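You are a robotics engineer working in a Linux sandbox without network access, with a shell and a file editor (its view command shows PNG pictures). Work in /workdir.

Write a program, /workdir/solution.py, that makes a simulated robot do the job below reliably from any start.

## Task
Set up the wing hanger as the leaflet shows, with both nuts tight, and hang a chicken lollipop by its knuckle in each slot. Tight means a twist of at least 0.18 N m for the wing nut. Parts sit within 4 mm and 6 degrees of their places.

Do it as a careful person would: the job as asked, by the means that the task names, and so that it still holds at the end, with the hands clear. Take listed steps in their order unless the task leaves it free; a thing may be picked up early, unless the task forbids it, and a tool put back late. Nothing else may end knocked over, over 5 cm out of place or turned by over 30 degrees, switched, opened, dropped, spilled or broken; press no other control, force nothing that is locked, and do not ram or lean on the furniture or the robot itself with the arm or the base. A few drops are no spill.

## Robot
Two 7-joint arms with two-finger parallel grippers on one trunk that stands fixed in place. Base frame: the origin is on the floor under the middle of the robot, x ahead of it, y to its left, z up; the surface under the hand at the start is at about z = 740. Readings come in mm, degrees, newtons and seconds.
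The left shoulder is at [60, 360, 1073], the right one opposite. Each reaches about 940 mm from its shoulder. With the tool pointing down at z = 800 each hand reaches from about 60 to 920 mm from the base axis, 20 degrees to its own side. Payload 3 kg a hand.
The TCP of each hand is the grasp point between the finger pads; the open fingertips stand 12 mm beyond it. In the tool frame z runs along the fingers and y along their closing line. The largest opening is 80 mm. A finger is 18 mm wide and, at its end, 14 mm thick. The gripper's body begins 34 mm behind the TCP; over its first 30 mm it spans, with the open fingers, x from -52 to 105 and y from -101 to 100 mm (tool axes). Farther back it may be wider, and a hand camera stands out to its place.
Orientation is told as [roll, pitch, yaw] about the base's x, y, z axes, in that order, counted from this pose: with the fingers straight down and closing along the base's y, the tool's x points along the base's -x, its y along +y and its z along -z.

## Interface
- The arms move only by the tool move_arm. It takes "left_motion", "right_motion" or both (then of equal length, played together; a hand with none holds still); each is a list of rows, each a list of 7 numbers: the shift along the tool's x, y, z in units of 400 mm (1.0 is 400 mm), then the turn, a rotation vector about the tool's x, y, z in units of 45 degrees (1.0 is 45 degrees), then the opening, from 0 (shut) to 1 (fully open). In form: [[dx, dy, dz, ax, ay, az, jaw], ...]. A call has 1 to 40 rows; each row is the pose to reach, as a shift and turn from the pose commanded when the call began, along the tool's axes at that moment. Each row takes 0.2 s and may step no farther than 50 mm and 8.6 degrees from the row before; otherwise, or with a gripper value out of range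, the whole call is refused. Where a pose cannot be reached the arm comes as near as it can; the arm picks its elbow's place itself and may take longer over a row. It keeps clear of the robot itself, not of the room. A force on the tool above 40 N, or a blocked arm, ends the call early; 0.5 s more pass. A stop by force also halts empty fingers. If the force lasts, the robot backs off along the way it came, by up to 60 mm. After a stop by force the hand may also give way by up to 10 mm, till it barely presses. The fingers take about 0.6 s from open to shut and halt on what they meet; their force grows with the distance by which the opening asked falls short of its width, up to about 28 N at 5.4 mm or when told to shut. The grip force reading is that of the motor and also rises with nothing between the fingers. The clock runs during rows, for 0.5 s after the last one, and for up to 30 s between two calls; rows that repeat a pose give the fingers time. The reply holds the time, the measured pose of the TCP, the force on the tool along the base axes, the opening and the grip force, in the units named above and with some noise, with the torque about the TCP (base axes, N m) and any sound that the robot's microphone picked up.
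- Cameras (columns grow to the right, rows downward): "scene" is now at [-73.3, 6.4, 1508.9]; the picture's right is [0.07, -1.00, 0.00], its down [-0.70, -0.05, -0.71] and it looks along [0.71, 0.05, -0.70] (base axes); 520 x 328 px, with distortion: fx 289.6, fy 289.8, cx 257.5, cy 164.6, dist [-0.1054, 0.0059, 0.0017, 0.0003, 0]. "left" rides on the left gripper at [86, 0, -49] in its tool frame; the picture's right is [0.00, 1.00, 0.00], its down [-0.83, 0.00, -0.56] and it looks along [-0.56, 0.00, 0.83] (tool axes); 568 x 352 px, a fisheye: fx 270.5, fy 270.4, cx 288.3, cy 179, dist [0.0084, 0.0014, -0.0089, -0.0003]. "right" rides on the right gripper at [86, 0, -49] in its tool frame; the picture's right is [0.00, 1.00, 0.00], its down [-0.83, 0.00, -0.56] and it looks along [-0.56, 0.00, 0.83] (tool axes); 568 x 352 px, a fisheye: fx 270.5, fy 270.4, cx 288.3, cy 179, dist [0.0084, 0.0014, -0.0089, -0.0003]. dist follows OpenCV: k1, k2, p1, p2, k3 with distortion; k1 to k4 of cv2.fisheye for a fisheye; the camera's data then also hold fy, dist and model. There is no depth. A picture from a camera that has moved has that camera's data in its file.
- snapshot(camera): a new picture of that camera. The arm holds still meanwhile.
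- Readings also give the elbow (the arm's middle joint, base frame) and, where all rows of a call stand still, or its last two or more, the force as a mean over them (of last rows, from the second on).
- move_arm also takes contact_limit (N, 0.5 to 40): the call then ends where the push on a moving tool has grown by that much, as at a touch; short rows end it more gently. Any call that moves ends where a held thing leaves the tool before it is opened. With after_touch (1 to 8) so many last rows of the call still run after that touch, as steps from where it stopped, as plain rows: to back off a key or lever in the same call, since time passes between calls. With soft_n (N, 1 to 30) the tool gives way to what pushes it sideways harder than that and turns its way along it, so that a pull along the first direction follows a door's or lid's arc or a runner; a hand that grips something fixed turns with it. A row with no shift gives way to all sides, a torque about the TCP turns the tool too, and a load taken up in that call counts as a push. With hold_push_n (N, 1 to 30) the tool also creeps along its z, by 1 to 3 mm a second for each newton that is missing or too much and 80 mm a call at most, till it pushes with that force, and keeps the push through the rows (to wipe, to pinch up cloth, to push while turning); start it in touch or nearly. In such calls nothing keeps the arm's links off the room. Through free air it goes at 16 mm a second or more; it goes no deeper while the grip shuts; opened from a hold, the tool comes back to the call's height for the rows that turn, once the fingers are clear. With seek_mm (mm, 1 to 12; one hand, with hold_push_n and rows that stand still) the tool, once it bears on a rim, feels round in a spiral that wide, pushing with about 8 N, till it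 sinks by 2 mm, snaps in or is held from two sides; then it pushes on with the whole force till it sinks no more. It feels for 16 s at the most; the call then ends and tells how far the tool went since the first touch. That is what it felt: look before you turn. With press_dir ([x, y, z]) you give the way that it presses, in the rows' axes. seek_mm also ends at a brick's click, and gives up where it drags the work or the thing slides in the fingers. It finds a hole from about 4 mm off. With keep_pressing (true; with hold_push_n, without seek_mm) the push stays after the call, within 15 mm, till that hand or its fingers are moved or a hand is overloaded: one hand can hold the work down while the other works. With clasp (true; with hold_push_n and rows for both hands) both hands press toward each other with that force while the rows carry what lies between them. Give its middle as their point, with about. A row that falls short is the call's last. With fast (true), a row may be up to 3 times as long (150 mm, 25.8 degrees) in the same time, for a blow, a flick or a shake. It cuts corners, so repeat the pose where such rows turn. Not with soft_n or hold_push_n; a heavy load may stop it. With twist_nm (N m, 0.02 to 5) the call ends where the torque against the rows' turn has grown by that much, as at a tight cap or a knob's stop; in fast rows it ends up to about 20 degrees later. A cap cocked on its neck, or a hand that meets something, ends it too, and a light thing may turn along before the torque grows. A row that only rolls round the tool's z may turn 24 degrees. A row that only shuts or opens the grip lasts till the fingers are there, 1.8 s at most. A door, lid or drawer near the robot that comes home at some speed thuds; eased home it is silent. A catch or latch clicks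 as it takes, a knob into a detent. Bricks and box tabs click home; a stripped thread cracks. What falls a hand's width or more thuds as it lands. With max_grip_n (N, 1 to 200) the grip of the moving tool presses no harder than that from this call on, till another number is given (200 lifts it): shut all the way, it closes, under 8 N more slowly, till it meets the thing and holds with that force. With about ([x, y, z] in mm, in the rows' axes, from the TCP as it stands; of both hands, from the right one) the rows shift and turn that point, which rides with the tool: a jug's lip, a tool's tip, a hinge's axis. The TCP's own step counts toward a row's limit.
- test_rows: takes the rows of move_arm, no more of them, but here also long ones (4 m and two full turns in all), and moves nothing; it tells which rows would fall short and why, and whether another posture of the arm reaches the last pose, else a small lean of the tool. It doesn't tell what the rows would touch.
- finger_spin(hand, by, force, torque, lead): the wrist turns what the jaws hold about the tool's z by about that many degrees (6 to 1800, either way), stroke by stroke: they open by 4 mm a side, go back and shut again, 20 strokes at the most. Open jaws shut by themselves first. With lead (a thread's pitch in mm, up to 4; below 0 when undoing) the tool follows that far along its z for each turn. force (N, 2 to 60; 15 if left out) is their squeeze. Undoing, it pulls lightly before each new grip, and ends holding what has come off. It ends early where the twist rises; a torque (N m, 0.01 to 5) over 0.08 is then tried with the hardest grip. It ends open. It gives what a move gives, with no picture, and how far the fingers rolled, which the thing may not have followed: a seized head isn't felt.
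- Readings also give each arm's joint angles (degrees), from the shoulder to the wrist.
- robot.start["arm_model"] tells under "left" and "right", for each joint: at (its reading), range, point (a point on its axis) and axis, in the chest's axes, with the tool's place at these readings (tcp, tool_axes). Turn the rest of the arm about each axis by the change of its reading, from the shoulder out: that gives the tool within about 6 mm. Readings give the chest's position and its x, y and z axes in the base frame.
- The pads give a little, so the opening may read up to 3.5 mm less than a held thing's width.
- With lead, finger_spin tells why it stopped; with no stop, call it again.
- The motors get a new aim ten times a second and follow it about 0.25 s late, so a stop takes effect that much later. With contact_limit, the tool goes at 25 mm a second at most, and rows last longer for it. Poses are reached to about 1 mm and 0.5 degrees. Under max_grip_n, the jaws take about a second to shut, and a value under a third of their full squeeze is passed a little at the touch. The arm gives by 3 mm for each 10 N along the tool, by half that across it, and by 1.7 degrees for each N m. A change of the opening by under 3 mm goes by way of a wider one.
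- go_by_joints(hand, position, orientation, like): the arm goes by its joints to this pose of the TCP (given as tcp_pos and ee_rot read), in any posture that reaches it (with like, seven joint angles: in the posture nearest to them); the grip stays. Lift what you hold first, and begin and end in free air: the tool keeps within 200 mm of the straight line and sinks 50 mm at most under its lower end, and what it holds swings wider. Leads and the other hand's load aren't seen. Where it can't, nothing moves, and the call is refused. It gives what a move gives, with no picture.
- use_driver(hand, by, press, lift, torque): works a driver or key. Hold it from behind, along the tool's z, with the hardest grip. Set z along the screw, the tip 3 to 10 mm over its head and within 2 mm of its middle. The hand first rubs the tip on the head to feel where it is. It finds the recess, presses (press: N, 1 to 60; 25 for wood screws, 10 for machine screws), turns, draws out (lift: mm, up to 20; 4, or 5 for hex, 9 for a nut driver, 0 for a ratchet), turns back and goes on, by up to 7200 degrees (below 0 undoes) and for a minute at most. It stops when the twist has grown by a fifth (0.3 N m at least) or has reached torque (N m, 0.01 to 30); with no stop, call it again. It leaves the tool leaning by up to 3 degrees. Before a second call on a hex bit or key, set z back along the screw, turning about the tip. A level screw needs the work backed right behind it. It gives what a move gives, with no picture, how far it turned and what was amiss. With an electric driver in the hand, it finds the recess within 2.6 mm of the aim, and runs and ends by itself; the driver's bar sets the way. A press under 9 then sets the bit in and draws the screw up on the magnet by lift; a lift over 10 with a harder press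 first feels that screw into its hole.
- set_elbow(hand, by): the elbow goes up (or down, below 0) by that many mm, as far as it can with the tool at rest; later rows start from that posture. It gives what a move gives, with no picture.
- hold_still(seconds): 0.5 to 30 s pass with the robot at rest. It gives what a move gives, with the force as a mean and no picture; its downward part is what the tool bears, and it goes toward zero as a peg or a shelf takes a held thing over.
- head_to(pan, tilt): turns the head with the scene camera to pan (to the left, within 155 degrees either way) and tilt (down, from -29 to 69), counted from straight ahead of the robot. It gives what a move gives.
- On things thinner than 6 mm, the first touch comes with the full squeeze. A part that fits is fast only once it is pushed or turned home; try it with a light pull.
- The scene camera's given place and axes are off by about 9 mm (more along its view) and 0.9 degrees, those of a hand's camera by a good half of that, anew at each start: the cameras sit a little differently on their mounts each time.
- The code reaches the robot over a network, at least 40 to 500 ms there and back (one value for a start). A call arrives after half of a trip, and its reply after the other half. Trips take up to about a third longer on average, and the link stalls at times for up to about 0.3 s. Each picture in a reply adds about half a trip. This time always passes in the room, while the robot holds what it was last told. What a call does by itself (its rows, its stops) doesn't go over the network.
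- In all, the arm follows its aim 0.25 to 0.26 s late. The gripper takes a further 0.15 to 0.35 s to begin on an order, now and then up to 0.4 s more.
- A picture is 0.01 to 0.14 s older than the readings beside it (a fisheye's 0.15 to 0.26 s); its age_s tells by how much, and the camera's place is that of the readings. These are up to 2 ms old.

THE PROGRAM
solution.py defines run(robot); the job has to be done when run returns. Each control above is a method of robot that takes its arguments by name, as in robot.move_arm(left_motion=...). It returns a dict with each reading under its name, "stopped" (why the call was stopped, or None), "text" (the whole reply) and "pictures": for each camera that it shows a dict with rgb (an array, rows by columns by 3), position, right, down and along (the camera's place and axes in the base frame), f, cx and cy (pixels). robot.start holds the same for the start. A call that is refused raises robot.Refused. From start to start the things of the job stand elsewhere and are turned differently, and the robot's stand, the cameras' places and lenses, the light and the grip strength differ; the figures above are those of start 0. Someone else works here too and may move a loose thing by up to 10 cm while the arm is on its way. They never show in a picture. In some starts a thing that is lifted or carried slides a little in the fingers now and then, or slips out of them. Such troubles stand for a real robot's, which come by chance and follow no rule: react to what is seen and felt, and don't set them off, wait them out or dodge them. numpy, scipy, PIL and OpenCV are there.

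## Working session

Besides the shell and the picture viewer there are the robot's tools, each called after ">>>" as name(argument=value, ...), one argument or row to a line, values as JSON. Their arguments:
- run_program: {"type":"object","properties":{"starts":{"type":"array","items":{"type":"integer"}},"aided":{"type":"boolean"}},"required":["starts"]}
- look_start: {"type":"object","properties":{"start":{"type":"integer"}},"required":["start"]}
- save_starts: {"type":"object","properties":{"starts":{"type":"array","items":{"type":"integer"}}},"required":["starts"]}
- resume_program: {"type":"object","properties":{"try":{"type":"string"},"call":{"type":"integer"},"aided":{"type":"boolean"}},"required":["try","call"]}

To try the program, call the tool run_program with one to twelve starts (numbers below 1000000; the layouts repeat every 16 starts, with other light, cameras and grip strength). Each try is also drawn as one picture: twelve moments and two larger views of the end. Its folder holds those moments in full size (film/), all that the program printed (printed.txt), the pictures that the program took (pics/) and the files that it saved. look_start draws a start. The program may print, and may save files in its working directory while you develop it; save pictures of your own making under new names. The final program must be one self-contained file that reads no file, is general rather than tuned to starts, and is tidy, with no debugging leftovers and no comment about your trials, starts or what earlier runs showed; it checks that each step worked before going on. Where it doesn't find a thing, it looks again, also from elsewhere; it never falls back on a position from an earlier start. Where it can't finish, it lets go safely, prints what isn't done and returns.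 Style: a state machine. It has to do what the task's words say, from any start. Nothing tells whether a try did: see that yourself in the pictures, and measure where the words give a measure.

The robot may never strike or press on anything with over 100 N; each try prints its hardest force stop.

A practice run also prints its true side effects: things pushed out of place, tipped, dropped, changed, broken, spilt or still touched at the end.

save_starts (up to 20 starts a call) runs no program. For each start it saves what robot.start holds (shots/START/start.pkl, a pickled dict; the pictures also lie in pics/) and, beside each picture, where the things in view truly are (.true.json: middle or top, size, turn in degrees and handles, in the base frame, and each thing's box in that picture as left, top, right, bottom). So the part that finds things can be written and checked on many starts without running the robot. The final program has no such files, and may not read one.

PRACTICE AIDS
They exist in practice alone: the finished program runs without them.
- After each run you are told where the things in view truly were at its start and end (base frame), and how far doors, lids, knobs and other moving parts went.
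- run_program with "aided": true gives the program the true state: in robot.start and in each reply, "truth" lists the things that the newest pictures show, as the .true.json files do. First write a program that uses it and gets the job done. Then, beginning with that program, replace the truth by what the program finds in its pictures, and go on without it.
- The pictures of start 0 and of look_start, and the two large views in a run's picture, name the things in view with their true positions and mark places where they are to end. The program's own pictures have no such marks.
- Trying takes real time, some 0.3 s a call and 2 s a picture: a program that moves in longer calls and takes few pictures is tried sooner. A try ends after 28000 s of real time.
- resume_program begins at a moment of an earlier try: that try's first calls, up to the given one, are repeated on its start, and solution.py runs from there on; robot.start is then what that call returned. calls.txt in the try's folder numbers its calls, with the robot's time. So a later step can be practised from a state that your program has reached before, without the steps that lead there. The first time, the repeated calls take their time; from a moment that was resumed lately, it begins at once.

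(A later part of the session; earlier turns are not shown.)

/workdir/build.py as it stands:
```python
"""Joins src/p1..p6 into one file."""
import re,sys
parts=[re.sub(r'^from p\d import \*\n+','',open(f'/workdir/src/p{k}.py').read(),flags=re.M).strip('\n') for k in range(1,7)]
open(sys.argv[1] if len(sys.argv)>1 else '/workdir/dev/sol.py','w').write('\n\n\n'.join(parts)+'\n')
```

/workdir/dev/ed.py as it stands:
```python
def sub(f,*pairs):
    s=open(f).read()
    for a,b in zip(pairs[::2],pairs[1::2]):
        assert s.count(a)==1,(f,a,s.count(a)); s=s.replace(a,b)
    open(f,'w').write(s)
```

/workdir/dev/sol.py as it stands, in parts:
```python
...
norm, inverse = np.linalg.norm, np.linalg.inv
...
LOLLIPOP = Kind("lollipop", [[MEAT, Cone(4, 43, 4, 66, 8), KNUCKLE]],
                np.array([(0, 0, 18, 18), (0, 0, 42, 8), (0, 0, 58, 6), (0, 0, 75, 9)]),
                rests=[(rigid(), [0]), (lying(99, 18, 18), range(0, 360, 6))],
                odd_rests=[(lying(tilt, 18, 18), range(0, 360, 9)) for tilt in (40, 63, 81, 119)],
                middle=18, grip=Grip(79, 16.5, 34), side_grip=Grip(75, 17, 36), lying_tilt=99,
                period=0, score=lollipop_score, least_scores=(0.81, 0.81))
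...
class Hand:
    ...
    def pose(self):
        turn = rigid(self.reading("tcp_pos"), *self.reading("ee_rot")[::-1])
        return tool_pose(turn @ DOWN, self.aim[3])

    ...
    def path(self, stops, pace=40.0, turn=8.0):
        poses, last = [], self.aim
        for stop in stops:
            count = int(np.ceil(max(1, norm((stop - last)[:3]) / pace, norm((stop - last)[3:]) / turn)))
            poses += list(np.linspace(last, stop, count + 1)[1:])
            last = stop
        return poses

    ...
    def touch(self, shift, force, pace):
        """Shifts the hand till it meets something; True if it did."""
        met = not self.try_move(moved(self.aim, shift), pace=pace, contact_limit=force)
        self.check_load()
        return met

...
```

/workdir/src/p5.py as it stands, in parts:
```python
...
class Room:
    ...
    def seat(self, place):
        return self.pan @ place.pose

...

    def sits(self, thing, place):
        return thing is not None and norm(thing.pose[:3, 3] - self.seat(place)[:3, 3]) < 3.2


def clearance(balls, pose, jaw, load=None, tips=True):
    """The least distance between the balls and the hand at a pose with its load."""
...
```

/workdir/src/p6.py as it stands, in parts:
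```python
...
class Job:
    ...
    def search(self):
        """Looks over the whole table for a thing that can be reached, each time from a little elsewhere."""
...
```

```bash
cd /workdir && cat src/p6.py
```

```text
from p5 import *


# ---------------------------------------------------------------------------------------------------- the job

TABLE_MIDDLE = np.array([650.0, 0.0, 740 + BOARD_THICKNESS])
CALIBRATION_POSES = np.array([(-40, 30, 240, 0, 0, 0), (-40, -20, 165, 20, 0, 22), (-10, 80, 160, 75, 10, 0),
                              (-20, 60, 150, 0, 20, 0), (-100, 40, 150, 0, -22, 0), (-40, 120, 165, -20, 0, -22),
                              (0, 120, 165, -85, -5, 0)], float)
FIRST_LOOKS = {POST: [(-40, 215)], NUT: [(-170, 310)], RAIL: [(-170, 60)],
               LOLLIPOP: [(-150, -230), (-150, -440), (70, -440), (70, -230)]}
ZONES = list(product((-170, 50), range(-440, 441, 220)))
HOVER = 58.0
TIGHT_ENOUGH, TIGHTEN_TO = 0.24, 0.30
SETBACKS_PER_PLACE, SETBACKS_IN_ALL = 12, 50


class State(Enum):
    CALIBRATE = auto()
    SURVEY = auto()
    CHOOSE = auto()
    SEARCH = auto()
    EXAMINE = auto()
    PICK = auto()
    SET_DOWN = auto()
    INSTALL = auto()
    TIGHTEN = auto()
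    CHECK = auto()
    ADJUST = auto()
    RECOVER = auto()
    INSPECT = auto()
    FINISH = auto()
    DONE = auto()


class Job:
    """The state machine. Each state is the method of its name, which gives the next state or raises a Setback."""

    def __init__(self, robot):
        self.robot = robot
        self.hands = [Hand(robot, "right"), Hand(robot, "left")]
        self.hand = self.hands[0]
        self.room = Room()
        self.planner = Planner(self.room, self.hands)
        self.place = self.room.places[0]
        self.plan = None
        self.examined = None        # the thing that has just been measured from close by
        self.lost_at = None         # where a thing has just gone missing
        self.failed_in = None
        self.setbacks = 0

    def run(self):
        state = State.CALIBRATE
        while state is not State.DONE:
            try:
                state = getattr(self, state.name.lower())()
            except (Setback, self.robot.Refused, np.linalg.LinAlgError) as trouble:
                print(f"{self.place.name}: {trouble}")
                self.failed_in = state
                self.setbacks += 1
                self.place.setbacks += 1
                state = State.RECOVER if self.setbacks < SETBACKS_IN_ALL else State.FINISH

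    # ------------------------------------------------------------------------------------------------ states

    def calibrate(self):
        """Finds the pan and the leaflet, and how each hand's camera sits on its mount."""
        for hand in self.hands:
            hand.park()
        self.robot.head_to(pan=(0, 20, -20)[self.setbacks % 3], tilt=48)
        self.hand.move(rest=2)
        scene = View(self.robot.snapshot(camera="scene")["pictures"]["scene"])
        pan = seen_pan = find_pan(scene, TABLE_MIDDLE, 330)
        for hand in self.hands:
            self.hand = hand
            pan = self.calibrate_camera(hand, pan)
            hand.park()
        leaflet = find_leaflet(scene, seen_pan, pan)
        self.room.origin = self.room.pan = pan
        if leaflet is not None:
            self.room.leaflet = balls_at(leaflet, LEAFLET_BALLS)
        return State.SURVEY

    def survey(self):
        """Looks beside and before the pan for the parts and the lollipops."""
        for kind, zones in FIRST_LOOKS.items():
            for zone in zones:
                self.scan(kind, self.room.point(*zone))
            if kind is POST:
                feet = [post.pose[:3, 3] for post in self.room.things(POST) if post.upright]
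                self.room.holder = np.vstack([self.room.holder] + [balls_along(a, b, 24) for a, b in product(feet, feet)
                                                                   if apart(a, b) < 100])
        return State.CHOOSE

    def choose(self):
        """Takes the next place in the leaflet's order and plans how to fill it."""
        empty = [place for place in self.room.places if not place.filled]
        if not empty:
            return State.INSPECT
        hopeful = [place for place in empty if place.kind is empty[0].kind and place.setbacks < SETBACKS_PER_PLACE]
        if not hopeful:
            return State.FINISH
        self.place = hopeful[0]
        self.plan = self.planner.plan(self.place, self.examined, self.hand)
        if self.plan is None:
            return State.SEARCH
        return State.PICK if self.plan.thing is self.examined else State.EXAMINE

    def search(self):
        """Looks over the whole table for a thing that can be reached, each time from a little elsewhere."""
        kind, offset = self.place.kind, self.elsewhere(45)
        zones = [zone for zone in ZONES if self.room.floors(kind, self.room.point(*zone))]
        for zone in sorted(zones, key=lambda zone: cdist([zone], FIRST_LOOKS[kind]).min()):
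            if self.scan(kind, self.room.point(*zone) + offset) and self.planner.plan(self.place, None, None):
                return State.CHOOSE
        self.room.misses = []
        self.place.setbacks += 3
        raise Setback(f"no {kind.name} is to be found within reach")

    def examine(self):
        """Measures the chosen thing and its neighbours from close by; for the rail, which hides it, the hanger too."""
        thing, room, hand = self.plan.thing, self.room, self.use(self.plan.hand)
        if thing.kind is RAIL:
            room.pan = room.hanger_in(self.look_twice(hand, room.pan[:3, 3], room.board + 190), RAIL)
        middle = thing.balls[:, :3].mean(0) + self.elsewhere(14 if room.misses else 0)
        top = (thing.balls[:, 2] + thing.balls[:, 3]).max()
        views = self.look_twice(hand, middle, max(top + 65, room.board + 112))
        room.loose.remove(thing)
        found = room.find(thing.kind, views, thing.middle, 95 if thing.kind is LOLLIPOP else 40, close=True)
        self.examined = min(found, default=None, key=lambda other: apart(other.middle, thing.middle))
        if self.examined is None or apart(self.examined.middle, thing.middle) > 30:
            room.misses.append(thing.middle)
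            self.lost_at = thing.middle
            raise Setback(f"the {thing.kind.name} is not where it was seen")
        return State.CHOOSE

    def pick(self):
        plan, hand, thing = self.plan, self.use(self.plan.hand), self.plan.thing
        self.examined, self.lost_at = None, thing.middle
        self.travel(hand, up(plan.pick, HOVER), plan.grip.opening)
        self.room.loose.remove(thing)
        if likeness(thing.shape, [hand.look()], thing.pose, grid(2, 1), 1).max() < 0.12:
            raise Setback(f"the {thing.kind.name} has been moved")

        hand.settle(up(plan.pick, HOVER), plan.load)
        if hand.touch((9 - HOVER) * Z, 4, pace=5) and hand.pose[2] > max(plan.pick[2] + 9, thing.bottom + 16):
            raise Setback(f"something is in the way of the fingers at the {thing.kind.name}")
        if thing.upright:
            hand.settle(plan.pick, plan.load)
        elif hand.touch((plan.pick[2] - 1 - hand.pose[2]) * Z, 2.5, pace=2):
            hand.move(up(hand.aim, 0.7))
        hand.grip(0)
        if not hand.holds(plan.grip):
            raise Setback(f"the fingers missed the {thing.kind.name}")

        hand.load, self.lost_at = plan.load, None
        hand.move(up(hand.aim, 25), up(hand.aim, HOVER), pace=15)
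        return State.SET_DOWN if plan.result else State.INSTALL

    def set_down(self):
        """Puts the load on its spot, to be taken from there in another way."""
        plan, hand = self.plan, self.hand
        self.travel(hand, up(plan.put, 22))
        hand.touch(-34 * Z, 2.5, pace=2.5)
        hand.move(up(hand.aim, 0.6))
        self.let_go(hand, plan.grip.opening)
        self.room.loose.append(plan.result)
        return State.CHOOSE

    def install(self):
        """Takes a last look at the hanger and at the load, and puts the load into its place."""
        hand, place, room, plan = self.hand, self.place, self.room, self.plan
        seat = room.seat(place)
        self.travel(hand, moved(tool_pose(seat @ plan.hold, plan.put[3]), room.staging(place)))
        if not hand.holds(plan.grip):
            raise Setback(f"the {place.kind.name} slipped out")
        view = hand.look()
        pan = room.pan if place.kind is RAIL else room.hanger_in([view], place.kind)
        if apart((pan @ place.pose)[:3, 3], seat[:3, 3]) > 4:
            room.pan = pan
            raise Setback("the hanger has been moved")
        place.plan, place.twist = plan, 0.0
        return self.put_in(tool_pose(seat @ plan.hold @ inverse(slide_in_hand(hand.load, view)), plan.put[3]))

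    def tighten(self):
        """Runs the nut in the hand down its thread by half turns, then tightens it to a measured twist."""
        hand, place, last_yaw = self.hand, self.place, self.plan.put[3] - HALF_TURN / 2
        lowest = self.room.seat(place)[2, 3] + NUT.grip.height + 2.5
        unloaded = 0.0
        for _ in range(22):
            if not hand.holds(NUT.grip):
                raise Setback("the fingers missed the nut's wings")
            sink = np.clip(hand.aim[2] - lowest, 0, 0.5)
            if not hand.roll(min(HALF_TURN, hand.aim[3] - last_yaw), sink, twist_nm=0.1):
                break
            hand.grip(44)
            if not hand.roll(-HALF_TURN, rest=2):
                raise Setback("the hand could not turn back")
            unloaded = hand.reading("ft_torque")[2]
            hand.grip(0)
        else:
            raise Setback("the nut does not get tight")
        twists = [0.0]
        while place.twist < TIGHTEN_TO and len(twists) < 50 and hand.aim[3] > last_yaw - 45 and hand.gap < 7:
            hand.roll(2, rest=2)
            twists.append(hand.reading("ft_torque")[2] - unloaded)
            place.twist = max(place.twist, np.mean(twists[-2:]))
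        self.let_go(hand, 44)
        return State.CHECK

    def check(self):
        """Looks whether the thing sits in its place, and where the hanger stands now."""
        hand, place, room = self.use(self.plan.hand), self.place, self.room
        views = self.look_twice(hand, room.seat(place)[:3, 3], room.board + 190)
        room.pan = room.hanger_in(views, place.kind)
        self.examined = room.at_place(place, views)
        place.filled = room.sits(self.examined, place) and (place.kind is not NUT or place.twist > TIGHT_ENOUGH)
        if self.examined is None:
            self.lost_at = room.seat(place)[:3, 3]
            raise Setback("it is not in its place")
        if place.filled:
            room.tidy()
            return State.CHOOSE
        place.setbacks += 2
        return State.ADJUST if place.setbacks < SETBACKS_PER_PLACE else State.CHOOSE

    def adjust(self):
        """Takes hold again of a thing that is nearly in its place, or not yet tight, and repeats the last step."""
        hand, plan, thing = self.hand, self.plan, self.examined
        grasp = tool_pose(thing.pose @ plan.hold, plan.put[3])
        if thing.kind is NUT:
            grasp = at(grasp[:3] + Z, plan.put[3] + wrap(yaw_of(thing.pose) - plan.put[3] - 10, 180) + 10)
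        self.travel(hand, up(grasp, 30), 44 if thing.kind is NUT else plan.grip.opening)
        hand.touch(-26 * Z, 4, pace=5)
        hand.settle(grasp, plan.load)
        hand.grip(0)
        if not hand.holds(plan.grip):
            raise Setback(f"the fingers missed the {thing.kind.name}")
        if thing.kind is NUT:
            self.place.twist = 0.0
            return State.TIGHTEN
        hand.load = plan.load
        hand.move(up(hand.aim, 6), pace=5)
        return self.put_in(tool_pose(self.room.seat(self.place) @ plan.hold, plan.put[3]))

    def recover(self):
        """Gets the hand clear after a setback, and finds out how things stand."""
        hand, room, self.examined = self.hand, self.room, None
        if room.origin is None:
            return State.CALIBRATE if self.setbacks < 4 else State.FINISH
        if self.failed_in in (State.PICK, State.SET_DOWN):
            self.planner.failed_poses.append(self.plan.pick if self.failed_in is State.PICK else self.plan.put)
        hand.try_move(rest=2)
        if hand.load and hand.holds(self.plan.grip):
            hand.move(level(hand.aim, max(hand.aim[2], room.board + 170)), pace=20)
            if self.failed_in is State.INSTALL and self.place.setbacks % 3:
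                return State.INSTALL
            self.plan = self.planner.unloading(self.plan)
            return State.SET_DOWN
        if hand.load or self.failed_in is State.TIGHTEN:
            self.lost_at = hand.pose[:3]
        at_place = (self.failed_in in (State.INSTALL, State.TIGHTEN, State.ADJUST)
                    and apart(hand.pose, room.seat(self.place)[:3, 3]) < 20)
        self.let_go(hand, max(hand.jaw, self.plan.grip.opening if self.plan else 0))
        if at_place:
            self.lost_at = None
            return State.CHECK
        if self.failed_in is State.SURVEY:
            return State.SURVEY if self.setbacks < 4 else State.CHOOSE
        lost_at, self.lost_at = self.lost_at, None
        if lost_at is not None:
            self.scan(self.place.kind, lost_at)
        return State.CHOOSE

    def inspect(self):
        """Looks the finished hanger over; whatever seems to have left its place is checked again."""
        room = self.room
        for side in (1, -1):
            places = [place for place in room.places
                      if place.kind in (NUT, LOLLIPOP) and place.pose[1, 3] * side > 0 and not place.inspected]
            if places:
                centre = mapped(room.pan, (0, 70 * side, 0))
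                views = self.look_twice(self.use(self.nearest_hand(centre)), centre, room.board + 200)
                room.pan = room.hanger_in(views, LOLLIPOP)
            for place in places:
                place.inspected = True
                if not room.sits(room.at_place(place, views), place):
                    self.place, self.plan = place, place.plan
                    return State.CHECK
        return State.FINISH

    def finish(self):
        """Lets go, takes the hands away and tells what is not done."""
        hand = self.hand
        try:
            if hand.load:
                hand.try_move(level(hand.aim, self.room.board), pace=4, contact_limit=3)
            if hand.jaw < OPEN:
                self.let_go(hand, max(hand.jaw, hand.gap + 14))
            hand.park()
        except (Setback, self.robot.Refused) as trouble:
            print(f"could not take the hand away: {trouble}")
        undone = [place.name for place in self.room.places if not place.filled]
        print("Not done: " + ", ".join(undone) if undone else "The hanger is set up and every slot holds a lollipop.")
        return State.DONE

    # ------------------------------------------------------------------------------------------------ moving

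    def use(self, hand):
        """Makes this the working hand, with the other one out of the way."""
        if hand is not self.hand:
            self.hand.park()
            self.hand = hand
        return hand

    def nearest_hand(self, point):
        return min(self.hands, key=lambda hand: apart(hand.shoulder, point) - 20 * (hand is self.hand))

    def travel(self, hand, goal, jaw=None):
        """Takes the hand up, across and down to the goal, no higher than it takes to clear everything."""
        board, balls = self.room.board, self.room.balls()
        below = (hand.load.balls[:, 2] + hand.load.balls[:, 3]).max() if hand.load else 0
        least = 60 if hand.load and apart(hand.aim, goal) < 120 else 100 + max(12, below)
        for height in board + np.r_[least:HIGHEST_CARRY:8, HIGHEST_CARRY]:
            start, end = (level(pose, max(pose[2], height)) for pose in (hand.aim, goal))
            way = (hand.drawn_in(pose, 3) for pose in np.linspace(start, end, 25))
            if all(clearance(balls, pose, OPEN, hand.load) > 14 for pose in way):
                break
        if start[2] > hand.aim[2] + 1:
            hand.move(start, jaw=jaw, pace=30)
        hand.glide(*[end] * 2 * bool(end[2] > goal[2] + 1), goal, jaw=jaw, rest=2)

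    def let_go(self, hand, opening):
        hand.load = None
        hand.grip(opening)
        rise = np.clip(self.room.board + 190 - hand.aim[2], 0, HOVER)
        hand.move(hand.aim, up(hand.aim, rise / 3), up(hand.aim, rise), pace=20)

    def put_in(self, put):
        """Brings the load the last bit of the way into its place; gives the next state."""
        hand, kind = self.hand, self.place.kind
        if kind is LOLLIPOP:
            self.hang(hand, put)
        else:
            self.push_home(hand, put, FITS[kind])
        if kind is NUT:
            hand.load = None
            return State.TIGHTEN
        self.let_go(hand, 27 if kind is LOLLIPOP else kind.grip.opening)
        return State.CHECK

    def push_home(self, hand, put, how):
        """Lowers the load into its place; if it bears on the rim, the hand pushes harder, then feels for the hole."""
        def home():
            return hand.pose[2] < put[2] + how.left + how.slack

        above = up(put, how.depth + 5)
        hand.settle(above, hand.load)
        for force, pace in ((how.force, 4), (9, 3)):
            hand.touch((put[2] + how.left - 7 - hand.aim[2]) * Z, force, pace)
            if home():
                return
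        hand.seek(how.force + 4)
        if not home():
            hand.try_move(level(hand.aim, above[2]), pace=10)
            raise Setback("it does not go into its place")

    def hang(self, hand, put):
        """Slides the lollipop's bone into the slot and lowers the knuckle onto the rail."""
        outward, along = self.room.way_out(self.place), self.room.pan[:3, 1]
        for aside in (0.0, 1.8, -1.8):
            entry = moved(put, 29 * outward + aside * along + 8 * Z)
            hand.settle(entry, hand.load)
            hand.touch(-29.4 * outward, 3, pace=5)
            if (hand.pose - put)[:3] @ outward < 4:
                hand.touch(-14 * Z, 2.5, pace=3)
                return
            hand.move(entry, pace=10)
        hand.move(moved(entry, 20 * outward), pace=10)
        raise Setback("the bone does not go into the slot")

    # ------------------------------------------------------------------------------------------------ looking

    def calibrate_camera(self, hand, pan):
        """Fits the pan and the camera's mount to pictures from several sides; gives the pan's pose."""
        views = []
        for pose in CALIBRATION_POSES * [1, hand.sign, 1, hand.sign, 1, hand.sign]:
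            if pan is None:
                raise Setback("the drip pan is not to be found")
            hand.glide(hand.drawn_in(moved(pose, pan[:3, 3])), rest=2)
            views.append(hand.look())
            if len(views) == 1:
                pan = find_pan(views[0], pan[:3, 3], 110)
        pan_spread, mount_spread = [20, 20, 10, 0, 0, 5], [10, 10, 10, 1, 1, 1]
        pan, change = fit(PAN_SHAPE, views, pan, pan_spread + mount_spread, (16, 12, 8, 5, 3, 2, 2, 1.5))
        if min(likeness(PAN_SHAPE, [view], pan)[0] for view in views) < 0.45:
            raise Setback("the pictures of the drip pan do not agree")
        hand.mount = change[6:]
        return pan

    def elsewhere(self, distance):
        """A level shift of the point of view that is another one after each setback."""
        return distance * heading(130 * self.place.setbacks)

    def look_twice(self, hand, point, height, pitch=0.0):
        """Two pictures of a point, from its left and its right."""
        middle = min(point[1], self.room.origin[1, 3] + LEFT_END - 62)
        poses = [at((point[0] - 18, middle + y, height), 0, pitch) for y in (42, -42)]
        shift = max((hand.drawn_in(pose) - pose for pose in poses), key=norm)
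        views, balls = [], self.room.balls()
        for pose in sorted(poses + shift, key=lambda pose: apart(pose, hand.aim)):
            while clearance(balls, pose, OPEN) < 15:
                pose = moved(pose, (-4, 0, 6))
            self.travel(hand, pose, OPEN)
            views.append(hand.look())
        return views

    def scan(self, kind, centre):
        """Notes the things of a kind that are around a point."""
        room = self.room
        near_edge = mapped(inverse(room.origin), centre)[0] < -100
        views = self.look_twice(self.use(self.nearest_hand(centre)), centre, room.board + 190, 10 * near_edge)
        return room.find(kind, views, centre, 170, close=False)


def slide_in_hand(load, view):
    """How the view shows the load to have slid in the fingers, in the tool's frame; a small slide is left to touch."""
    expected = view.tool @ load.pose
    _, change = fit(load.kind.shape, [view], expected, [1, 0, 4, 0, 4, 0], (12, 9, 7, 5, 3, 2, 2), pivot=view.tool)
    slide = nudge(change)
    return slide if np.abs(load.carried_by(slide).balls - load.balls).max() > 4 else np.eye(4)


def run(robot):
    Job(robot).run()
```

```bash
cd /workdir && ls runs/036_start65 && tail -90 runs/036_start65/log.txt | cut -c1-220
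```

```text
calls.txt
film
film.png
joints.txt
log.txt
pics
printed.txt
shots00.pkl
shots01.pkl
shots02.pkl
solution.py
987s [517] INSTALL  
   hanger 1 moved [-0.2 0.6] -0.3 rail err [0.0 0.6]  pan err [-1.0 -0.4]
   in hand:  true [-0.4 0.4 -1.3] tilt 0
   [527] 1004s l [604.5, 34.0, 870.3] [-0.1, 0.0, 0.3] F [-0.2, 0.9, -0.5] T [-0.01, -0.01, -0.04] gap 15.5 Ey 250.1 >> ['stopped in row 4 (left hand): TOUCH; cmd now lies on the row']
1007s [529] CHECK  
   hanger 2 moved [-0.3 0.3] -0.1 rail err [-0.0 0.3]  pan err [-1.0 -0.7]
   at lollipop like 0.37 miss [-0.1 0.9 0.6] true [-1.0 0.8 0.2] tilt 0
1011s [533] EXAMINE the lollipop in far slot 3 
   score 1.05 err [-0.2 -0.1 1.3]
1026s [541] PICK  right  [437.8 -235.1 834.3 -0.1 0.0 0.0] > [604.9 -12.8 868.8 -0.1 0.0 0.0] cost 10
1046s [551] INSTALL  
   hanger 1 moved [-0.1 -0.6] 0.2 rail err [-0.1 -0.3]  pan err [-1.1 -1.3]
   in hand:  true [-0.4 -0.9 1.3] tilt 1
   [561] 1062s r [604.7, -12.9, 870.7] [-0.1, 0.2, 0.1] F [-1.3, -0.1, -0.6] T [-0.01, -0.04, -0.01] gap 15.1 Ey -239.5 >> ['stopped in row 4 (right hand): TOUCH; cmd now lies on the ro']
1065s [563] CHECK  
   hanger 2 moved [0.0 -0.2] -0.0 rail err [0.0 0.0]  pan err [-1.0 -1.0]
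   at lollipop like 0.36 miss [1.4 -0.4 0.3] true [-0.0 -0.0 0.2] tilt 0
1069s [567] EXAMINE the lollipop in far slot 4 
   score 1.08 err [0.3 -0.1 0.9]
1076s [572] PICK  right  [553.3 -300.1 833.9 -0.0 0.0 0.0] > [605.0 -59.0 868.8 -0.0 0.0 0.0] cost 10
1100s [583] INSTALL  
   hanger 1 moved [-0.4 -0.0] 0.3 rail err [-0.4 0.0]  pan err [-1.4 -1.0]
   in hand:  true [-0.7 0.1 0.5] tilt 1
   [593] 1115s r [607.6, -59.1, 870.1] [0.1, 0.4, 0.0] F [0.9, 0.0, -0.6] T [-0.03, -0.07, -0.01] gap 15.6 Ey -261.0 >> ['stopped in row 4 (right hand): TOUCH; cmd now lies on the ro']
1118s [595] CHECK  
   hanger 2 moved [-0.0 -0.1] -0.3 rail err [-0.0 -0.0]  pan err [-1.0 -1.0]
   at lollipop like 0.35 miss [4.1 0.1 0.4] true [3.4 0.2 0.2] tilt 0
1121s [599] ADJUST  
   [610] 1138s r [605.0, -58.6, 876.9] [0.1, 0.0, -0.2] F [1.5, 0.8, -0.2] T [0.0, -0.04, 0.01] gap 15.5 Ey -261.9 >> ['stopped in row 6 (right hand): TOUCH; cmd now lies on the ro']
   [611] 1140s r [605.0, -57.8, 870.4] [0.1, 0.0, -0.2] F [0.8, -0.3, -0.5] T [0.01, -0.03, -0.01] gap 15.5 Ey -260.5 >> ['stopped in row 4 (right hand): TOUCH; cmd now lies on the ro']
1143s [613] CHECK  
   hanger 2 moved [-0.1 0.1] -0.4 rail err [-0.1 0.0]  pan err [-1.1 -1.0]
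   at lollipop like 0.41 miss [0.5 0.9 0.4] true [-0.4 1.2 0.2] tilt 0
1147s [617] EXAMINE the lollipop in near slot 1 
   score 0.94 err [0.1 -0.1 0.4]
1152s [621] PICK  right  [623.1 -319.1 833.4 -0.1 0.0 0.0] > [551.3 79.2 868.8 -0.4 0.0 0.0] cost 11
1174s [632] INSTALL  
   hanger 1 moved [0.6 -0.9] 0.4 rail err [0.5 -0.9]  pan err [-0.5 -1.9]
   in hand:  true [-1.3 -0.2 0.1] tilt 0
   [641] 1189s r [551.2, 78.0, 876.9] [-0.1, 0.0, -0.7] F [-1.7, -0.4, -1.5] T [-0.01, 0.03, 0.0] gap 15.5 Ey -209.7 >> ['stopped in row 6 (right hand): TOUCH; cmd now lies on the ro']
   [642] 1190s r [550.9, 77.9, 870.3] [0.0, 0.0, -0.7] F [0.4, 0.5, -1.0] T [0.04, -0.01, 0.02] gap 15.5 Ey -209.5 >> ['stopped in row 5 (right hand): TOUCH; cmd now lies on the ro']
1194s [644] CHECK  
   hanger 2 moved [0.2 -0.7] -0.1 rail err [0.1 -0.7]  pan err [-0.9 -1.7]
   at lollipop like 0.45 miss [1.8 -0.5 0.5] true [0.8 -0.4 0.2] tilt 0
1197s [648] EXAMINE the lollipop in near slot 2 
   score 1.02 err [0.9 -0.4 0.5]
1204s [653] PICK  right  [485.9 -317.4 833.5 0.0 0.0 0.0] > [551.1 32.4 868.8 -0.1 0.0 0.0] cost 11
1221s [661] INSTALL  
   hanger 1 moved [0.3 0.1] 0.3 rail err [0.4 -0.6]  pan err [-0.6 -1.6]
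   in hand:  true [1.2 -0.4 0.7] tilt 0
   [675] 1241s r [549.6, 33.2, 870.4] [0.0, 0.0, -0.1] F [-0.5, -0.3, -0.2] T [-0.02, -0.01, 0.01] gap 15.6 Ey -226.8 >> ['stopped in row 4 (right hand): TOUCH; cmd now lies on the ro']
1244s [677] CHECK  
   hanger 2 moved [-0.3 0.6] 0.0 rail err [-0.2 -0.1]  pan err [-1.2 -1.1]
   at lollipop like 0.55 miss [-2.3 -0.8 0.9] true [-2.8 -0.9 0.2] tilt 0
1248s [681] EXAMINE the lollipop in near slot 3 
   score 0.96 err [-0.5 0.1 1.0]
1256s [687] PICK  right  [464.5 -392.9 820.0 -0.0 0.0 0.0] > [550.8 -13.1 868.8 0.0 0.0 0.0] cost 11
1274s [698] INSTALL  
   hanger 1 moved [1.4 0.7] 0.1 rail err [1.3 0.6]  pan err [0.3 -0.4]
   in hand:  true [0.4 -0.1 0.4] tilt 0
   [709] 1290s r [550.9, -12.2, 870.4] [0.0, 0.0, 0.2] F [0.1, 0.5, -0.4] T [0.03, 0.0, 0.01] gap 15.3 Ey -242.5 >> ['stopped in row 4 (right hand): TOUCH; cmd now lies on the ro']
1293s [711] CHECK  
   hanger 2 moved [0.2 -0.0] 0.1 rail err [0.1 -0.1]  pan err [-0.9 -1.1]
   at lollipop like 0.55 miss [1.0 0.7 1.1] true [0.9 1.1 0.2] tilt 0
1297s [715] EXAMINE the lollipop in near slot 4 
   score 1.01 err [-0.5 -0.0 0.2]
1302s [719] PICK  right  [568.5 -171.0 829.2 90.0 -24.0 0.0] > [551.1 -59.1 868.8 0.1 -24.0 0.0] cost 16
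1323s [731] INSTALL  
   hanger 1 kept 0.1 rail err [0.1 -0.1]  pan err [-0.9 -1.1]
   in hand:  true [0.3 -0.8 -0.1] tilt 1
   [743] 1342s r [551.2, -58.0, 872.9] [-0.4, -24.0, -0.3] F [-0.3, -1.0, 0.7] T [0.01, 0.0, 0.02] gap 15.6 Ey -272.4 >> ['stopped in row 4 (right hand): TOUCH; cmd now lies on the ro']
1345s [745] CHECK  
   hanger 2 moved [-0.0 0.1] 0.0 rail err [0.0 0.0]  pan err [-1.0 -1.0]
   at lollipop like 0.45 miss [1.5 0.6 0.5] true [0.9 1.0 0.2] tilt 0
1351s [750] INSPECT  
   hanger 2 moved [0.1 0.7] -0.3 rail err [0.1 0.7]  pan err [-0.9 -0.3]
   at nut like 0.35 miss [1.2 1.1 -0.3] true [0.3 0.3 0.2] tilt 0
   at lollipop like 0.39 miss [0.3 -0.4 -0.2] true [0.6 -0.6 0.2] tilt 0
   at lollipop like 0.42 miss [-0.1 0.9 0.1] true [-1.2 0.4 0.2] tilt 0
   at lollipop like 0.44 miss [0.9 -1.1 0.6] true [0.6 -1.9 0.2] tilt 0
   at lollipop like 0.58 miss [-2.6 -1.0 0.7] true [-3.2 -1.9 0.2] tilt 0
   hanger 2 moved [0.2 -1.0] -0.3 rail err [0.3 -0.2]  pan err [-0.7 -1.2]
   at nut like 0.25 miss [0.9 0.8 -0.1] true [0.4 1.2 0.2] tilt 0
   at lollipop like 0.31 miss [-0.4 -0.0 -0.2] true [-0.2 0.4 0.2] tilt 0
   at lollipop like 0.40 miss [-0.7 1.3 -0.8] true [-0.9 1.4 0.2] tilt 0
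   at lollipop like 0.54 miss [1.6 0.8 0.6] true [0.8 1.1 0.2] tilt 0
   at lollipop like 0.50 miss [1.1 0.8 0.6] true [1.1 1.1 0.2] tilt 0
1381s [769] FINISH  
The hanger is set up and every slot holds a lollipop.
END 1389s calls 772 pics 125 setbacks 2
```

```bash
cd /workdir && cat dev/stub_full.py && ls dev && cat dev/sum.sh
```

```text
import sys, traceback; sys.path.insert(0,'/workdir/dev')
import main as m
def run(robot):
    out=sys.stdout; sys.stdout=open('log.txt','w',buffering=1)
    try: j=m.run(robot); print('undone',[p.name for p in j.room.places if not p.filled][:2],'setbacks',j.setbacks,file=out)
    except Exception: traceback.print_exc(file=sys.stdout); print('CRASH',file=out)
    sys.stdout=out
__pycache__
aid.py
aided1.py
carry.py
collect.py
cover.py
crop.py
d2.py
d3.py
dbg.py
drop.json
drop.py
ed.py
elb.py
fallback_029.py
inst.pkl
jt.sh
k2.py
kin.py
lab.json
lab.py
main.py
mock0.py
mock1.py
mockall.sh
motion.py
part.py
probe.py
rec.py
scatter.py
shapes.py
simcal.py
sol.py
stub_drop.py
stub_full.py
stub_lab.py
stub_part.py
sum.sh
t1.py
t10.py
t11.py
t12.py
t13.py
t14.py
t15.py
t16.py
t17.py
t18.py
t19.py
t2.py
t20.py
t21.py
t22.py
t3.py
t4.py
t5.py
t6.py
t7.py
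t8.py
t9.py
u1.py
u2.py
u3.py
u4.py
u5.py
u6.py
u7.py
u8.py
u9.py
v1.py
v2.py
v3.py
v4.py
v5.py
v6.py
v7.py
v8.py
vision.py
w1.py
w2.py
w3.py
w4.py
w5.py
w6.py
for d in "$@"; do echo "== $d"; grep -v TOUCH $d/log.txt | python3 -c "
import sys,re
L=sys.stdin.read().split('\n')
for i,l in enumerate(L):
    if re.search(r'^the |RECOVER|SEARCH|ADJUST|>>|REFUSED|lay |stand |relay |twist|END|Not done|Traceback|Error|SLID|^   (post|nut|rail|lollipop) |at \w+ NO',l): print(l[:215])
"; done
```

```bash
cd /workdir && sed -n '660,680p' runs/036_start65/calls.txt | cut -c1-200; head -3 runs/036_start65/joints.txt | cut -c1-250; grep -n "^\[\?\(66[0-9]\|67[0-7]\|58[5-9]\|59[0-4]\)\b" runs/036_start65/joints.txt | cut -c1-250; cat dev/main.py | head -120
```

```text
660 1219.2 s move_arm
661 1221.0 s move_arm
662 1222.2 s move_arm
663 1224.0 s move_arm
664 1225.3 s go_by_joints
665 1226.6 s go_by_joints
666 1228.0 s go_by_joints
667 1229.3 s go_by_joints
668 1231.1 s move_arm
669 1232.4 s go_by_joints
670 1234.6 s move_arm
671 1234.9 s snapshot
672 1236.5 s move_arm
673 1237.7 s move_arm
674 1239.6 s move_arm
675 1241.2 s move_arm
676 1242.8 s move_arm
677 1244.4 s move_arm
678 1246.0 s move_arm
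679 1246.3 s snapshot
680 1248.0 s move_arm
1 calibrate r 485.0 -375.1 1038.5 0.1 0.0 0.2 G 80.0 0.1 E 36.2 -362.9 1402.8 J 0.0 -18.9 -2.0 144.0 -0.6 54.9 -1.6
2 calibrate r 346.2 -375.9 1038.8 0.0 -0.1 0.0 G 80.0 0.1 E -121.3 -360.8 1342.9 J -1.2 -48.4 -2.0 165.1 -1.7 63.2 -1.8
3 calibrate l 500.5 260.7 1017.5 -0.1 0.0 -0.1 G 80.0 0.1 E 72.5 357.4 1398.1 J 12.0 -12.6 0.6 141.2 0.4 51.3 12.3
492:585 install r 606.5 -167.0 951.6 0.1 -0.1 0.1 G 15.6 39.3 E 207.0 -309.9 1361.5 J 17.8 13.6 1.7 119.5 -0.5 46.8 19.7
493:586 install r 651.7 -58.4 953.9 0.1 -0.2 0.1 G 15.6 40.0 E 252.8 -271.7 1316.8 J 23.6 26.7 3.9 99.1 -2.1 54.0 28.3
494:587 install r 648.2 -60.2 885.5 0.1 -0.2 0.2 G 15.6 39.9 E 275.6 -256.9 1299.6 J 23.7 31.9 3.7 101.9 -2.6 46.1 28.6
495:589 install r 634.5 -58.8 875.5 -0.5 -0.1 0.2 G 15.6 40.3 E 272.0 -258.1 1300.2 J 24.2 31.2 3.7 104.9 -2.7 43.9 29.8
496:590 install r 633.6 -58.4 876.4 0.0 -0.1 -0.4 G 15.6 40.2 E 271.7 -257.4 1303.5 J 24.5 31.0 3.6 104.8 -3.2 44.3 29.8
497:591 install r 635.7 -58.6 876.2 0.0 0.4 0.2 G 15.6 39.5 E 274.1 -261.4 1301.1 J 24.0 31.4 3.9 104.2 -2.5 44.7 29.1
498:592 install r 607.3 -59.3 876.3 0.0 0.4 0.1 G 15.6 40.0 E 259.6 -264.8 1311.8 J 24.7 27.7 4.3 110.5 -2.5 42.2 30.3
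499:593 install r 607.6 -59.1 870.1 0.0 0.4 0.1 G 15.6 40.1 E 261.5 -261.0 1313.7 J 24.7 28.4 4.2 110.4 -2.6 41.6 30.4
500:594 install r 607.6 -59.2 870.2 0.0 0.4 0.1 G 26.8 0.0 E 261.5 -261.0 1313.7 J 24.7 28.4 4.2 110.4 -2.6 41.6 30.3
553:660 pick r 485.9 -317.8 833.8 -0.1 0.0 0.0 G 15.6 40.2 E 190.7 -349.8 1373.7 J 4.2 8.8 1.3 151.0 -0.6 20.2 6.2
554:661 pick r 485.5 -318.5 891.8 -0.1 0.0 0.0 G 15.6 39.8 E 135.4 -353.6 1392.2 J 4.1 -1.1 1.5 151.2 0.1 29.9 5.6
555:662 install r 485.5 -317.7 938.0 -0.1 0.0 0.0 G 15.6 39.9 E 95.8 -354.9 1397.8 J 4.2 -7.9 1.6 150.0 0.4 37.9 5.5
556:663 install r 494.9 -175.2 938.1 -0.1 0.0 0.0 G 15.6 39.9 E 129.8 -326.1 1387.2 J 11.9 -0.9 11.2 141.6 0.3 39.3 23.0
557:664 GBJ1225.3 r 494.0 -172.0 936.9 -0.1 0.0 0.0 G 15.6 39.5 E 132.2 -329.3 1391.1 J 12.1 -0.7 11.4 141.6 0.2 39.1 23.4
558:665 GBJ1226.6 r 494.0 -172.1 937.0 -0.1 0.0 0.0 G 15.6 39.7 E 132.2 -329.3 1391.1 J 12.1 -0.7 11.4 141.6 0.2 39.1 23.4
559:666 GBJ1228.0 r 494.0 -172.1 937.0 -0.1 0.0 0.0 G 15.6 40.1 E 132.2 -329.3 1391.1 J 12.1 -0.7 11.4 141.6 0.2 39.1 23.4
560:667 GBJ1229.3 r 494.0 -172.1 937.0 -0.1 0.0 0.0 G 15.6 40.1 E 132.2 -329.3 1391.1 J 12.1 -0.7 11.4 141.6 0.2 39.1 23.4
561:668 install r 502.3 -25.7 935.6 -0.1 0.0 0.0 G 15.6 40.1 E 184.0 -288.9 1365.8 J 20.4 12.0 16.9 125.3 -5.1 43.3 40.7
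562:669 GBJ1232.4 r 501.3 -26.1 936.5 -0.1 0.0 0.0 G 15.6 39.8 E 176.4 -278.5 1366.2 J 32.7 11.2 4.4 125.6 -1.2 43.2 38.1
563:670 install r 506.2 31.4 883.7 -0.1 0.0 0.0 G 15.6 39.9 E 214.1 -237.6 1332.2 J 35.7 22.5 5.6 117.9 -3.4 39.7 43.6
564:672 install r 521.2 33.3 875.7 -0.1 0.0 0.0 G 15.6 39.7 E 225.9 -232.7 1323.0 J 35.3 25.2 5.3 115.0 -3.5 39.9 42.9
565:673 install r 522.5 32.4 877.2 -0.1 0.0 0.0 G 15.6 40.5 E 225.8 -234.9 1323.7 J 35.1 25.1 5.3 114.9 -3.5 40.1 42.7
566:674 install r 550.2 33.1 877.1 -0.1 0.0 0.0 G 15.6 40.2 E 239.3 -229.3 1312.8 J 34.1 28.1 4.9 109.7 -3.4 42.3 41.1
567:675 install r 549.6 33.2 870.4 -0.1 0.0 0.0 G 15.6 40.0 E 241.5 -226.8 1310.9 J 34.2 28.8 4.9 109.9 -3.5 41.5 41.2
568:676 install r 549.4 32.3 870.3 -0.1 0.0 0.0 G 26.5 0.0 E 240.3 -230.3 1311.3 J 34.1 28.7 4.8 110.1 -3.5 41.4 41.1
569:677 install r 552.1 31.7 928.6 -0.1 0.0 0.0 G 26.5 0.0 E 221.7 -244.0 1331.0 J 33.6 23.2 5.3 108.8 -2.8 48.0 40.5
"""Dev-only: runs the job with logging against the truth (the job itself never reads it)."""
import sys,time; sys.path[:0]=['/workdir/dev']
import sol; from sol import *
from rec import Rec
NM={'post':('hanger post',58.5),'rail':('slotted rail',11),'nut':('wing nut',10),'lollipop':('chicken lollipop',42)}
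def f1(x): return '['+' '.join('%.1f'%v for v in np.ravel(x))+']'
class Logged(Job):
    def __init__(s,robot):
        super().__init__(robot); robot.job=s; s.all={}
        for st in State:
            if st is not State.DONE: setattr(s,st.name.lower(),s.wrap(st.name.lower()))
    def wrap(s,n):
        f=getattr(s,n)
        def g():
            s.robot.tag=n+' '+s.place.name
            if n not in('choose',): print('%.0fs [%d] %s'%(s.robot.last['time'],s.robot.calls,n.upper()),s.place.name if n in('examine','search') else '',s.desc() if n=='pick' else '')
            s.before(n); r=f(); s.after(n); return r
        return g
    def before(s,n): pass
    def desc(s):
        p=s.plan; return '%s %s %s > %s cost %.0f'%(p.hand.side,'' if not p.result else 'relay' if p.thing.upright else 'stand' if p.result.upright else 'lay',f1(p.pick),f1(p.put),p.cost)
    def true(s,kind,pose,T=None):
        nm,h=NM[kind.name]; c=mapped(pose,h*Z); T=[t for t in (s.robot.truth if T is None else T) if t['name']==nm]
        if not T: return None,None
        t=min(T,key=lambda t:norm(c-t['centre'])); return t,c-t['centre']
    def err(s,th):
        t,e=s.true(th.kind,th.pose)
        if t is None: return ''
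        return 'err %s'%f1(e)+(' dyaw %.1f'%wrap(yaw_of(th.pose)-t['yaw'],th.kind.period) if th.kind.period and th.upright else '')+(' tilt %d/%d'%(tilt_of(th.pose),t['tilt']) if t['tilt']>1 or tilt_of(th.pose)>2 else '')
    def after(s,n):
        r=s.room
        if n=='calibrate': print('  pan',f1(r.pan[:3,3]),'%.2f'%yaw_of(r.pan),[f1(h.mount) for h in s.hands],'leaflet',len(r.leaflet))
        if n=='survey':
            for k in FIRST_LOOKS: print('  ',k.name,[(int(t.middle[0]-r.pan[0,3]),int(t.middle[1]-r.pan[1,3]),round(float(t.score),2))+(() if t.upright else ('L%d'%bearing(t.pose[:3,2]),)) for t in r.things(k)])
        if n=='examine': print('   score %.2f'%s.examined.score,s.err(s.examined))
        if n=='tighten': print('   twist %.2f'%s.place.twist)
def run(robot,cls=Logged):
    robot=Rec(robot); j=cls(robot); r=j.room; a0,h0,s0=r.at_place,r.hanger_in,sol.slide_in_hand
    def at_place(place,views):
        th=a0(place,views); k=place.kind; seat=r.seat(place); sh=[KNUCKLE] if k is LOLLIPOP else k.shape; t,e=j.true(k,seat)
        print('   at',k.name,'NO' if th is None else 'like %.2f miss %s'%(likeness(sh,views,th.pose)[0],f1(th.pose[:3,3]-seat[:3,3])),'' if t is None else 'true %s tilt %d'%(f1(-e),t['tilt'])); return th
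    def hanger_in(views,kind):
        p=h0(views,kind); T=[t for t in robot.truth if t['name'] in('drip pan','slotted rail') and abs(t['centre'][0]-p[0,3])<40]
        print('   hanger',len(views),'kept' if p is r.pan else 'moved '+f1((p-r.pan)[:2,3]),'%.1f'%yaw_of(p),' '.join('%s err %s'%(t['name'][-4:],f1(p[:2,3]-t['centre'][:2])) for t in T)); return p
    def slide_in_hand(L,view):
        m=s0(L,view); t,e=j.true(L.kind,view.tool@L.pose); c=mapped(L.pose,NM[L.kind.name][1]*Z)
        print('   in hand:','' if m[0,3]==0 else 'SLID %s ry %.1f'%(f1(mapped(m,c)-c),Rotation.from_matrix(m[:3,:3]).as_rotvec(degrees=True)[1]),'' if t is None else 'true %s tilt %d'%(f1(-e@view.tool[:3,:3]),t['tilt'])); return m
    r.at_place,r.hanger_in,sol.slide_in_hand=at_place,hanger_in,slide_in_hand
    try: j.run()
    finally: sol.slide_in_hand=s0
    print('END %.0fs'%robot.last['time'],'calls',robot.calls,'pics',robot.n,'setbacks',j.setbacks); return j
```

```bash
cd /workdir && cat > dev/x1.py <<'EOF'
import re,glob,numpy as np
rows=[]
for d in sorted(glob.glob('runs/03[3-6]_*')):
    try: L=open(d+'/log.txt').read().split('\n')
    except: continue
    name=None; touched=False
    for l in L:
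        m=re.search(r'EXAMINE the lollipop in (\w+) slot (\d)',l)
        if m: name=m.groups()
        if 'INSTALL' in l or 'ADJUST' in l: nt=0; fresh=True
        if 'TOUCH' in l and name: nt+=1
        if 'INSPECT' in l: name=None
        m=re.search(r'at lollipop like \S+ miss \[(.*?)\] true \[(.*?)\]',l)
        if m and name:
            s=1 if name[0]=='far' else -1
            a=np.array(m.group(1).split(),float); b=np.array(m.group(2).split(),float)
            rows.append((d[5:],name,nt,s*a[0],s*b[0],b[1],np.linalg.norm(a),np.linalg.norm(b)))
for r in rows:
    if r[-1]>2 or r[-2]>2.4: print(r[0],r[1],r[2],np.round(r[3:],1))
A=np.array([r[2:] for r in rows]); far=np.array([r[1][0]=='far' for r in rows])
for nm,m in (('far',far),('near',~far)):
  for t in (1,2):
    B=A[m&(A[:,0]==t)]
    if len(B): print(nm,t,len(B),'meas out',B[:,1].mean().round(2),'true out',B[:,2].mean().round(2),B[:,2].std().round(2),B[:,2].min(),B[:,2].max(),'y',B[:,3].std().round(2))
EOF
python3 dev/x1.py
```

```text
034_start78 ('near', '2') 1 [ 1.1  2.  -0.6  1.5  2.1]
034_start79 ('far', '1') 2 [-0.4 -0.5  2.5  1.5  2.6]
035_start74 ('far', '1') 1 [0.9 1.7 1.1 1.1 2.1]
035_start76 ('far', '1') 1 [1.2 2.2 1.  1.5 2.4]
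036_start65 ('far', '1') 1 [ 3.1  1.  -0.   3.1  1. ]
036_start65 ('far', '4') 1 [4.1 3.4 0.2 4.1 3.4]
036_start65 ('near', '2') 1 [ 2.3  2.8 -0.9  2.6  2.9]
036_start70 ('far', '1') 1 [ 2.9  2.8 -1.7  3.   3.3]
far 1 33 meas out 0.4 true out 0.32 1.1 -1.3 3.4 y 0.68
far 2 4 meas out 0.02 true out -0.3 0.48 -0.8 0.5 y 1.29
near 1 33 meas out -0.52 true out -0.14 0.97 -1.3 2.8 y 0.75
near 2 3 meas out -1.03 true out -0.6 0.28 -0.8 -0.2 y 0.59
```

```bash
cd /workdir && cat > dev/x2.py <<'EOF'
import re,glob,numpy as np,collections
R=collections.defaultdict(list)
for d in sorted(glob.glob('runs/0[23][0-9]_*')):
    if int(d[5:8])<27: continue
    try: L=open(d+'/log.txt').read().split('\n')
    except: continue
    ins=False
    for l in L:
        if 'INSPECT' in l: ins=True
        m=re.search(r'at (\w+) like \S+ miss \[(.*?)\] true \[(.*?)\]',l)
        if m:
            a=np.array(m.group(2).split(),float); b=np.array(m.group(3).split(),float)
            R[m.group(1),ins].append((np.linalg.norm(a),np.linalg.norm(b),np.linalg.norm(a-b)))
for k,v in R.items():
    v=np.array(v); o=np.argsort(-v[:,0]); print(k,len(v),'top meas/true',[tuple(np.round(v[i,:2],1).tolist()) for i in o[:9]],'maxtrue',np.sort(v[:,1])[-4:].round(1))
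EOF
python3 dev/x2.py
```

```text
('post', False) 33 top meas/true [(1.7, 0.6), (1.6, 1.2), (1.1, 1.0), (1.0, 1.4), (1.0, 1.1), (1.0, 1.5), (0.9, 0.9), (0.9, 1.0), (0.9, 0.6)] maxtrue [1.5 1.5 1.6 2. ]
('rail', False) 14 top meas/true [(1.7, 0.7), (1.5, 1.7), (1.4, 2.2), (1.3, 0.4), (1.2, 0.5), (1.1, 0.7), (1.0, 1.1), (1.0, 0.8), (0.9, 0.5)] maxtrue [1.3 1.3 1.7 2.2]
('nut', False) 20 top meas/true [(5.6, 5.7), (1.8, 0.4), (1.7, 1.2), (1.5, 1.4), (1.5, 1.8), (1.2, 1.3), (1.2, 0.9), (1.1, 1.1), (1.0, 1.5)] maxtrue [1.5 1.7 1.8 5.7]
('lollipop', False) 73 top meas/true [(4.1, 3.4), (3.1, 1.0), (3.0, 3.3), (2.6, 2.9), (2.0, 1.2), (1.9, 1.8), (1.9, 0.9), (1.8, 1.7), (1.8, 1.1)] maxtrue [2.6 2.9 3.3 3.4]
('nut', True) 18 top meas/true [(2.4, 2.2), (2.0, 1.3), (1.7, 0.5), (1.6, 2.2), (1.6, 1.6), (1.5, 1.2), (1.5, 1.4), (1.4, 0.4), (1.2, 0.9)] maxtrue [2.  2.2 2.2 2.3]
('lollipop', True) 72 top meas/true [(2.9, 3.7), (2.2, 1.5), (2.0, 1.1), (2.0, 2.0), (1.9, 1.4), (1.8, 1.7), (1.8, 1.2), (1.8, 0.8), (1.8, 0.5)] maxtrue [2.1 2.4 3.  3.7]
```

```bash
cd /workdir && python3 - <<'EOF'
import sys; sys.path.insert(0,'dev')
from ed import sub
sub('src/p5.py','''    def sits(self, thing, place):
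        return thing is not None and norm(thing.pose[:3, 3] - self.seat(place)[:3, 3]) < 3.2
''','''    def sits(self, thing, place):
        """Whether the thing is in its place; a lollipop is easily set right, so it is judged strictly at first."""
        allowed = 2.6 if place.kind is LOLLIPOP and not place.setbacks else 3.2
        return thing is not None and norm(thing.pose[:3, 3] - self.seat(place)[:3, 3]) < allowed
''')
sub('src/p6.py','hand.touch(-29.4 * outward, 3, pace=5)','hand.touch(-30.2 * outward, 3, pace=4.4)')
EOF
python3 build.py && python3 build.py /workdir/solution.py && cp solution.py dev/final_037.py && wc solution.py && awk 'length>120' solution.py | wc -l && python3 -m pyflakes solution.py; grep -n "open(\|truth\|import " solution.py
```

```text
 1654  9866 79559 solution.py
0
8:from dataclasses import dataclass
9:from enum import Enum, auto
10:from itertools import combinations, product
12:import cv2
13:import numpy as np
14:from scipy.interpolate import CubicSpline
15:from scipy.spatial.distance import cdist
16:from scipy.spatial.transform import Rotation
python3.13: No module named pyflakes
```

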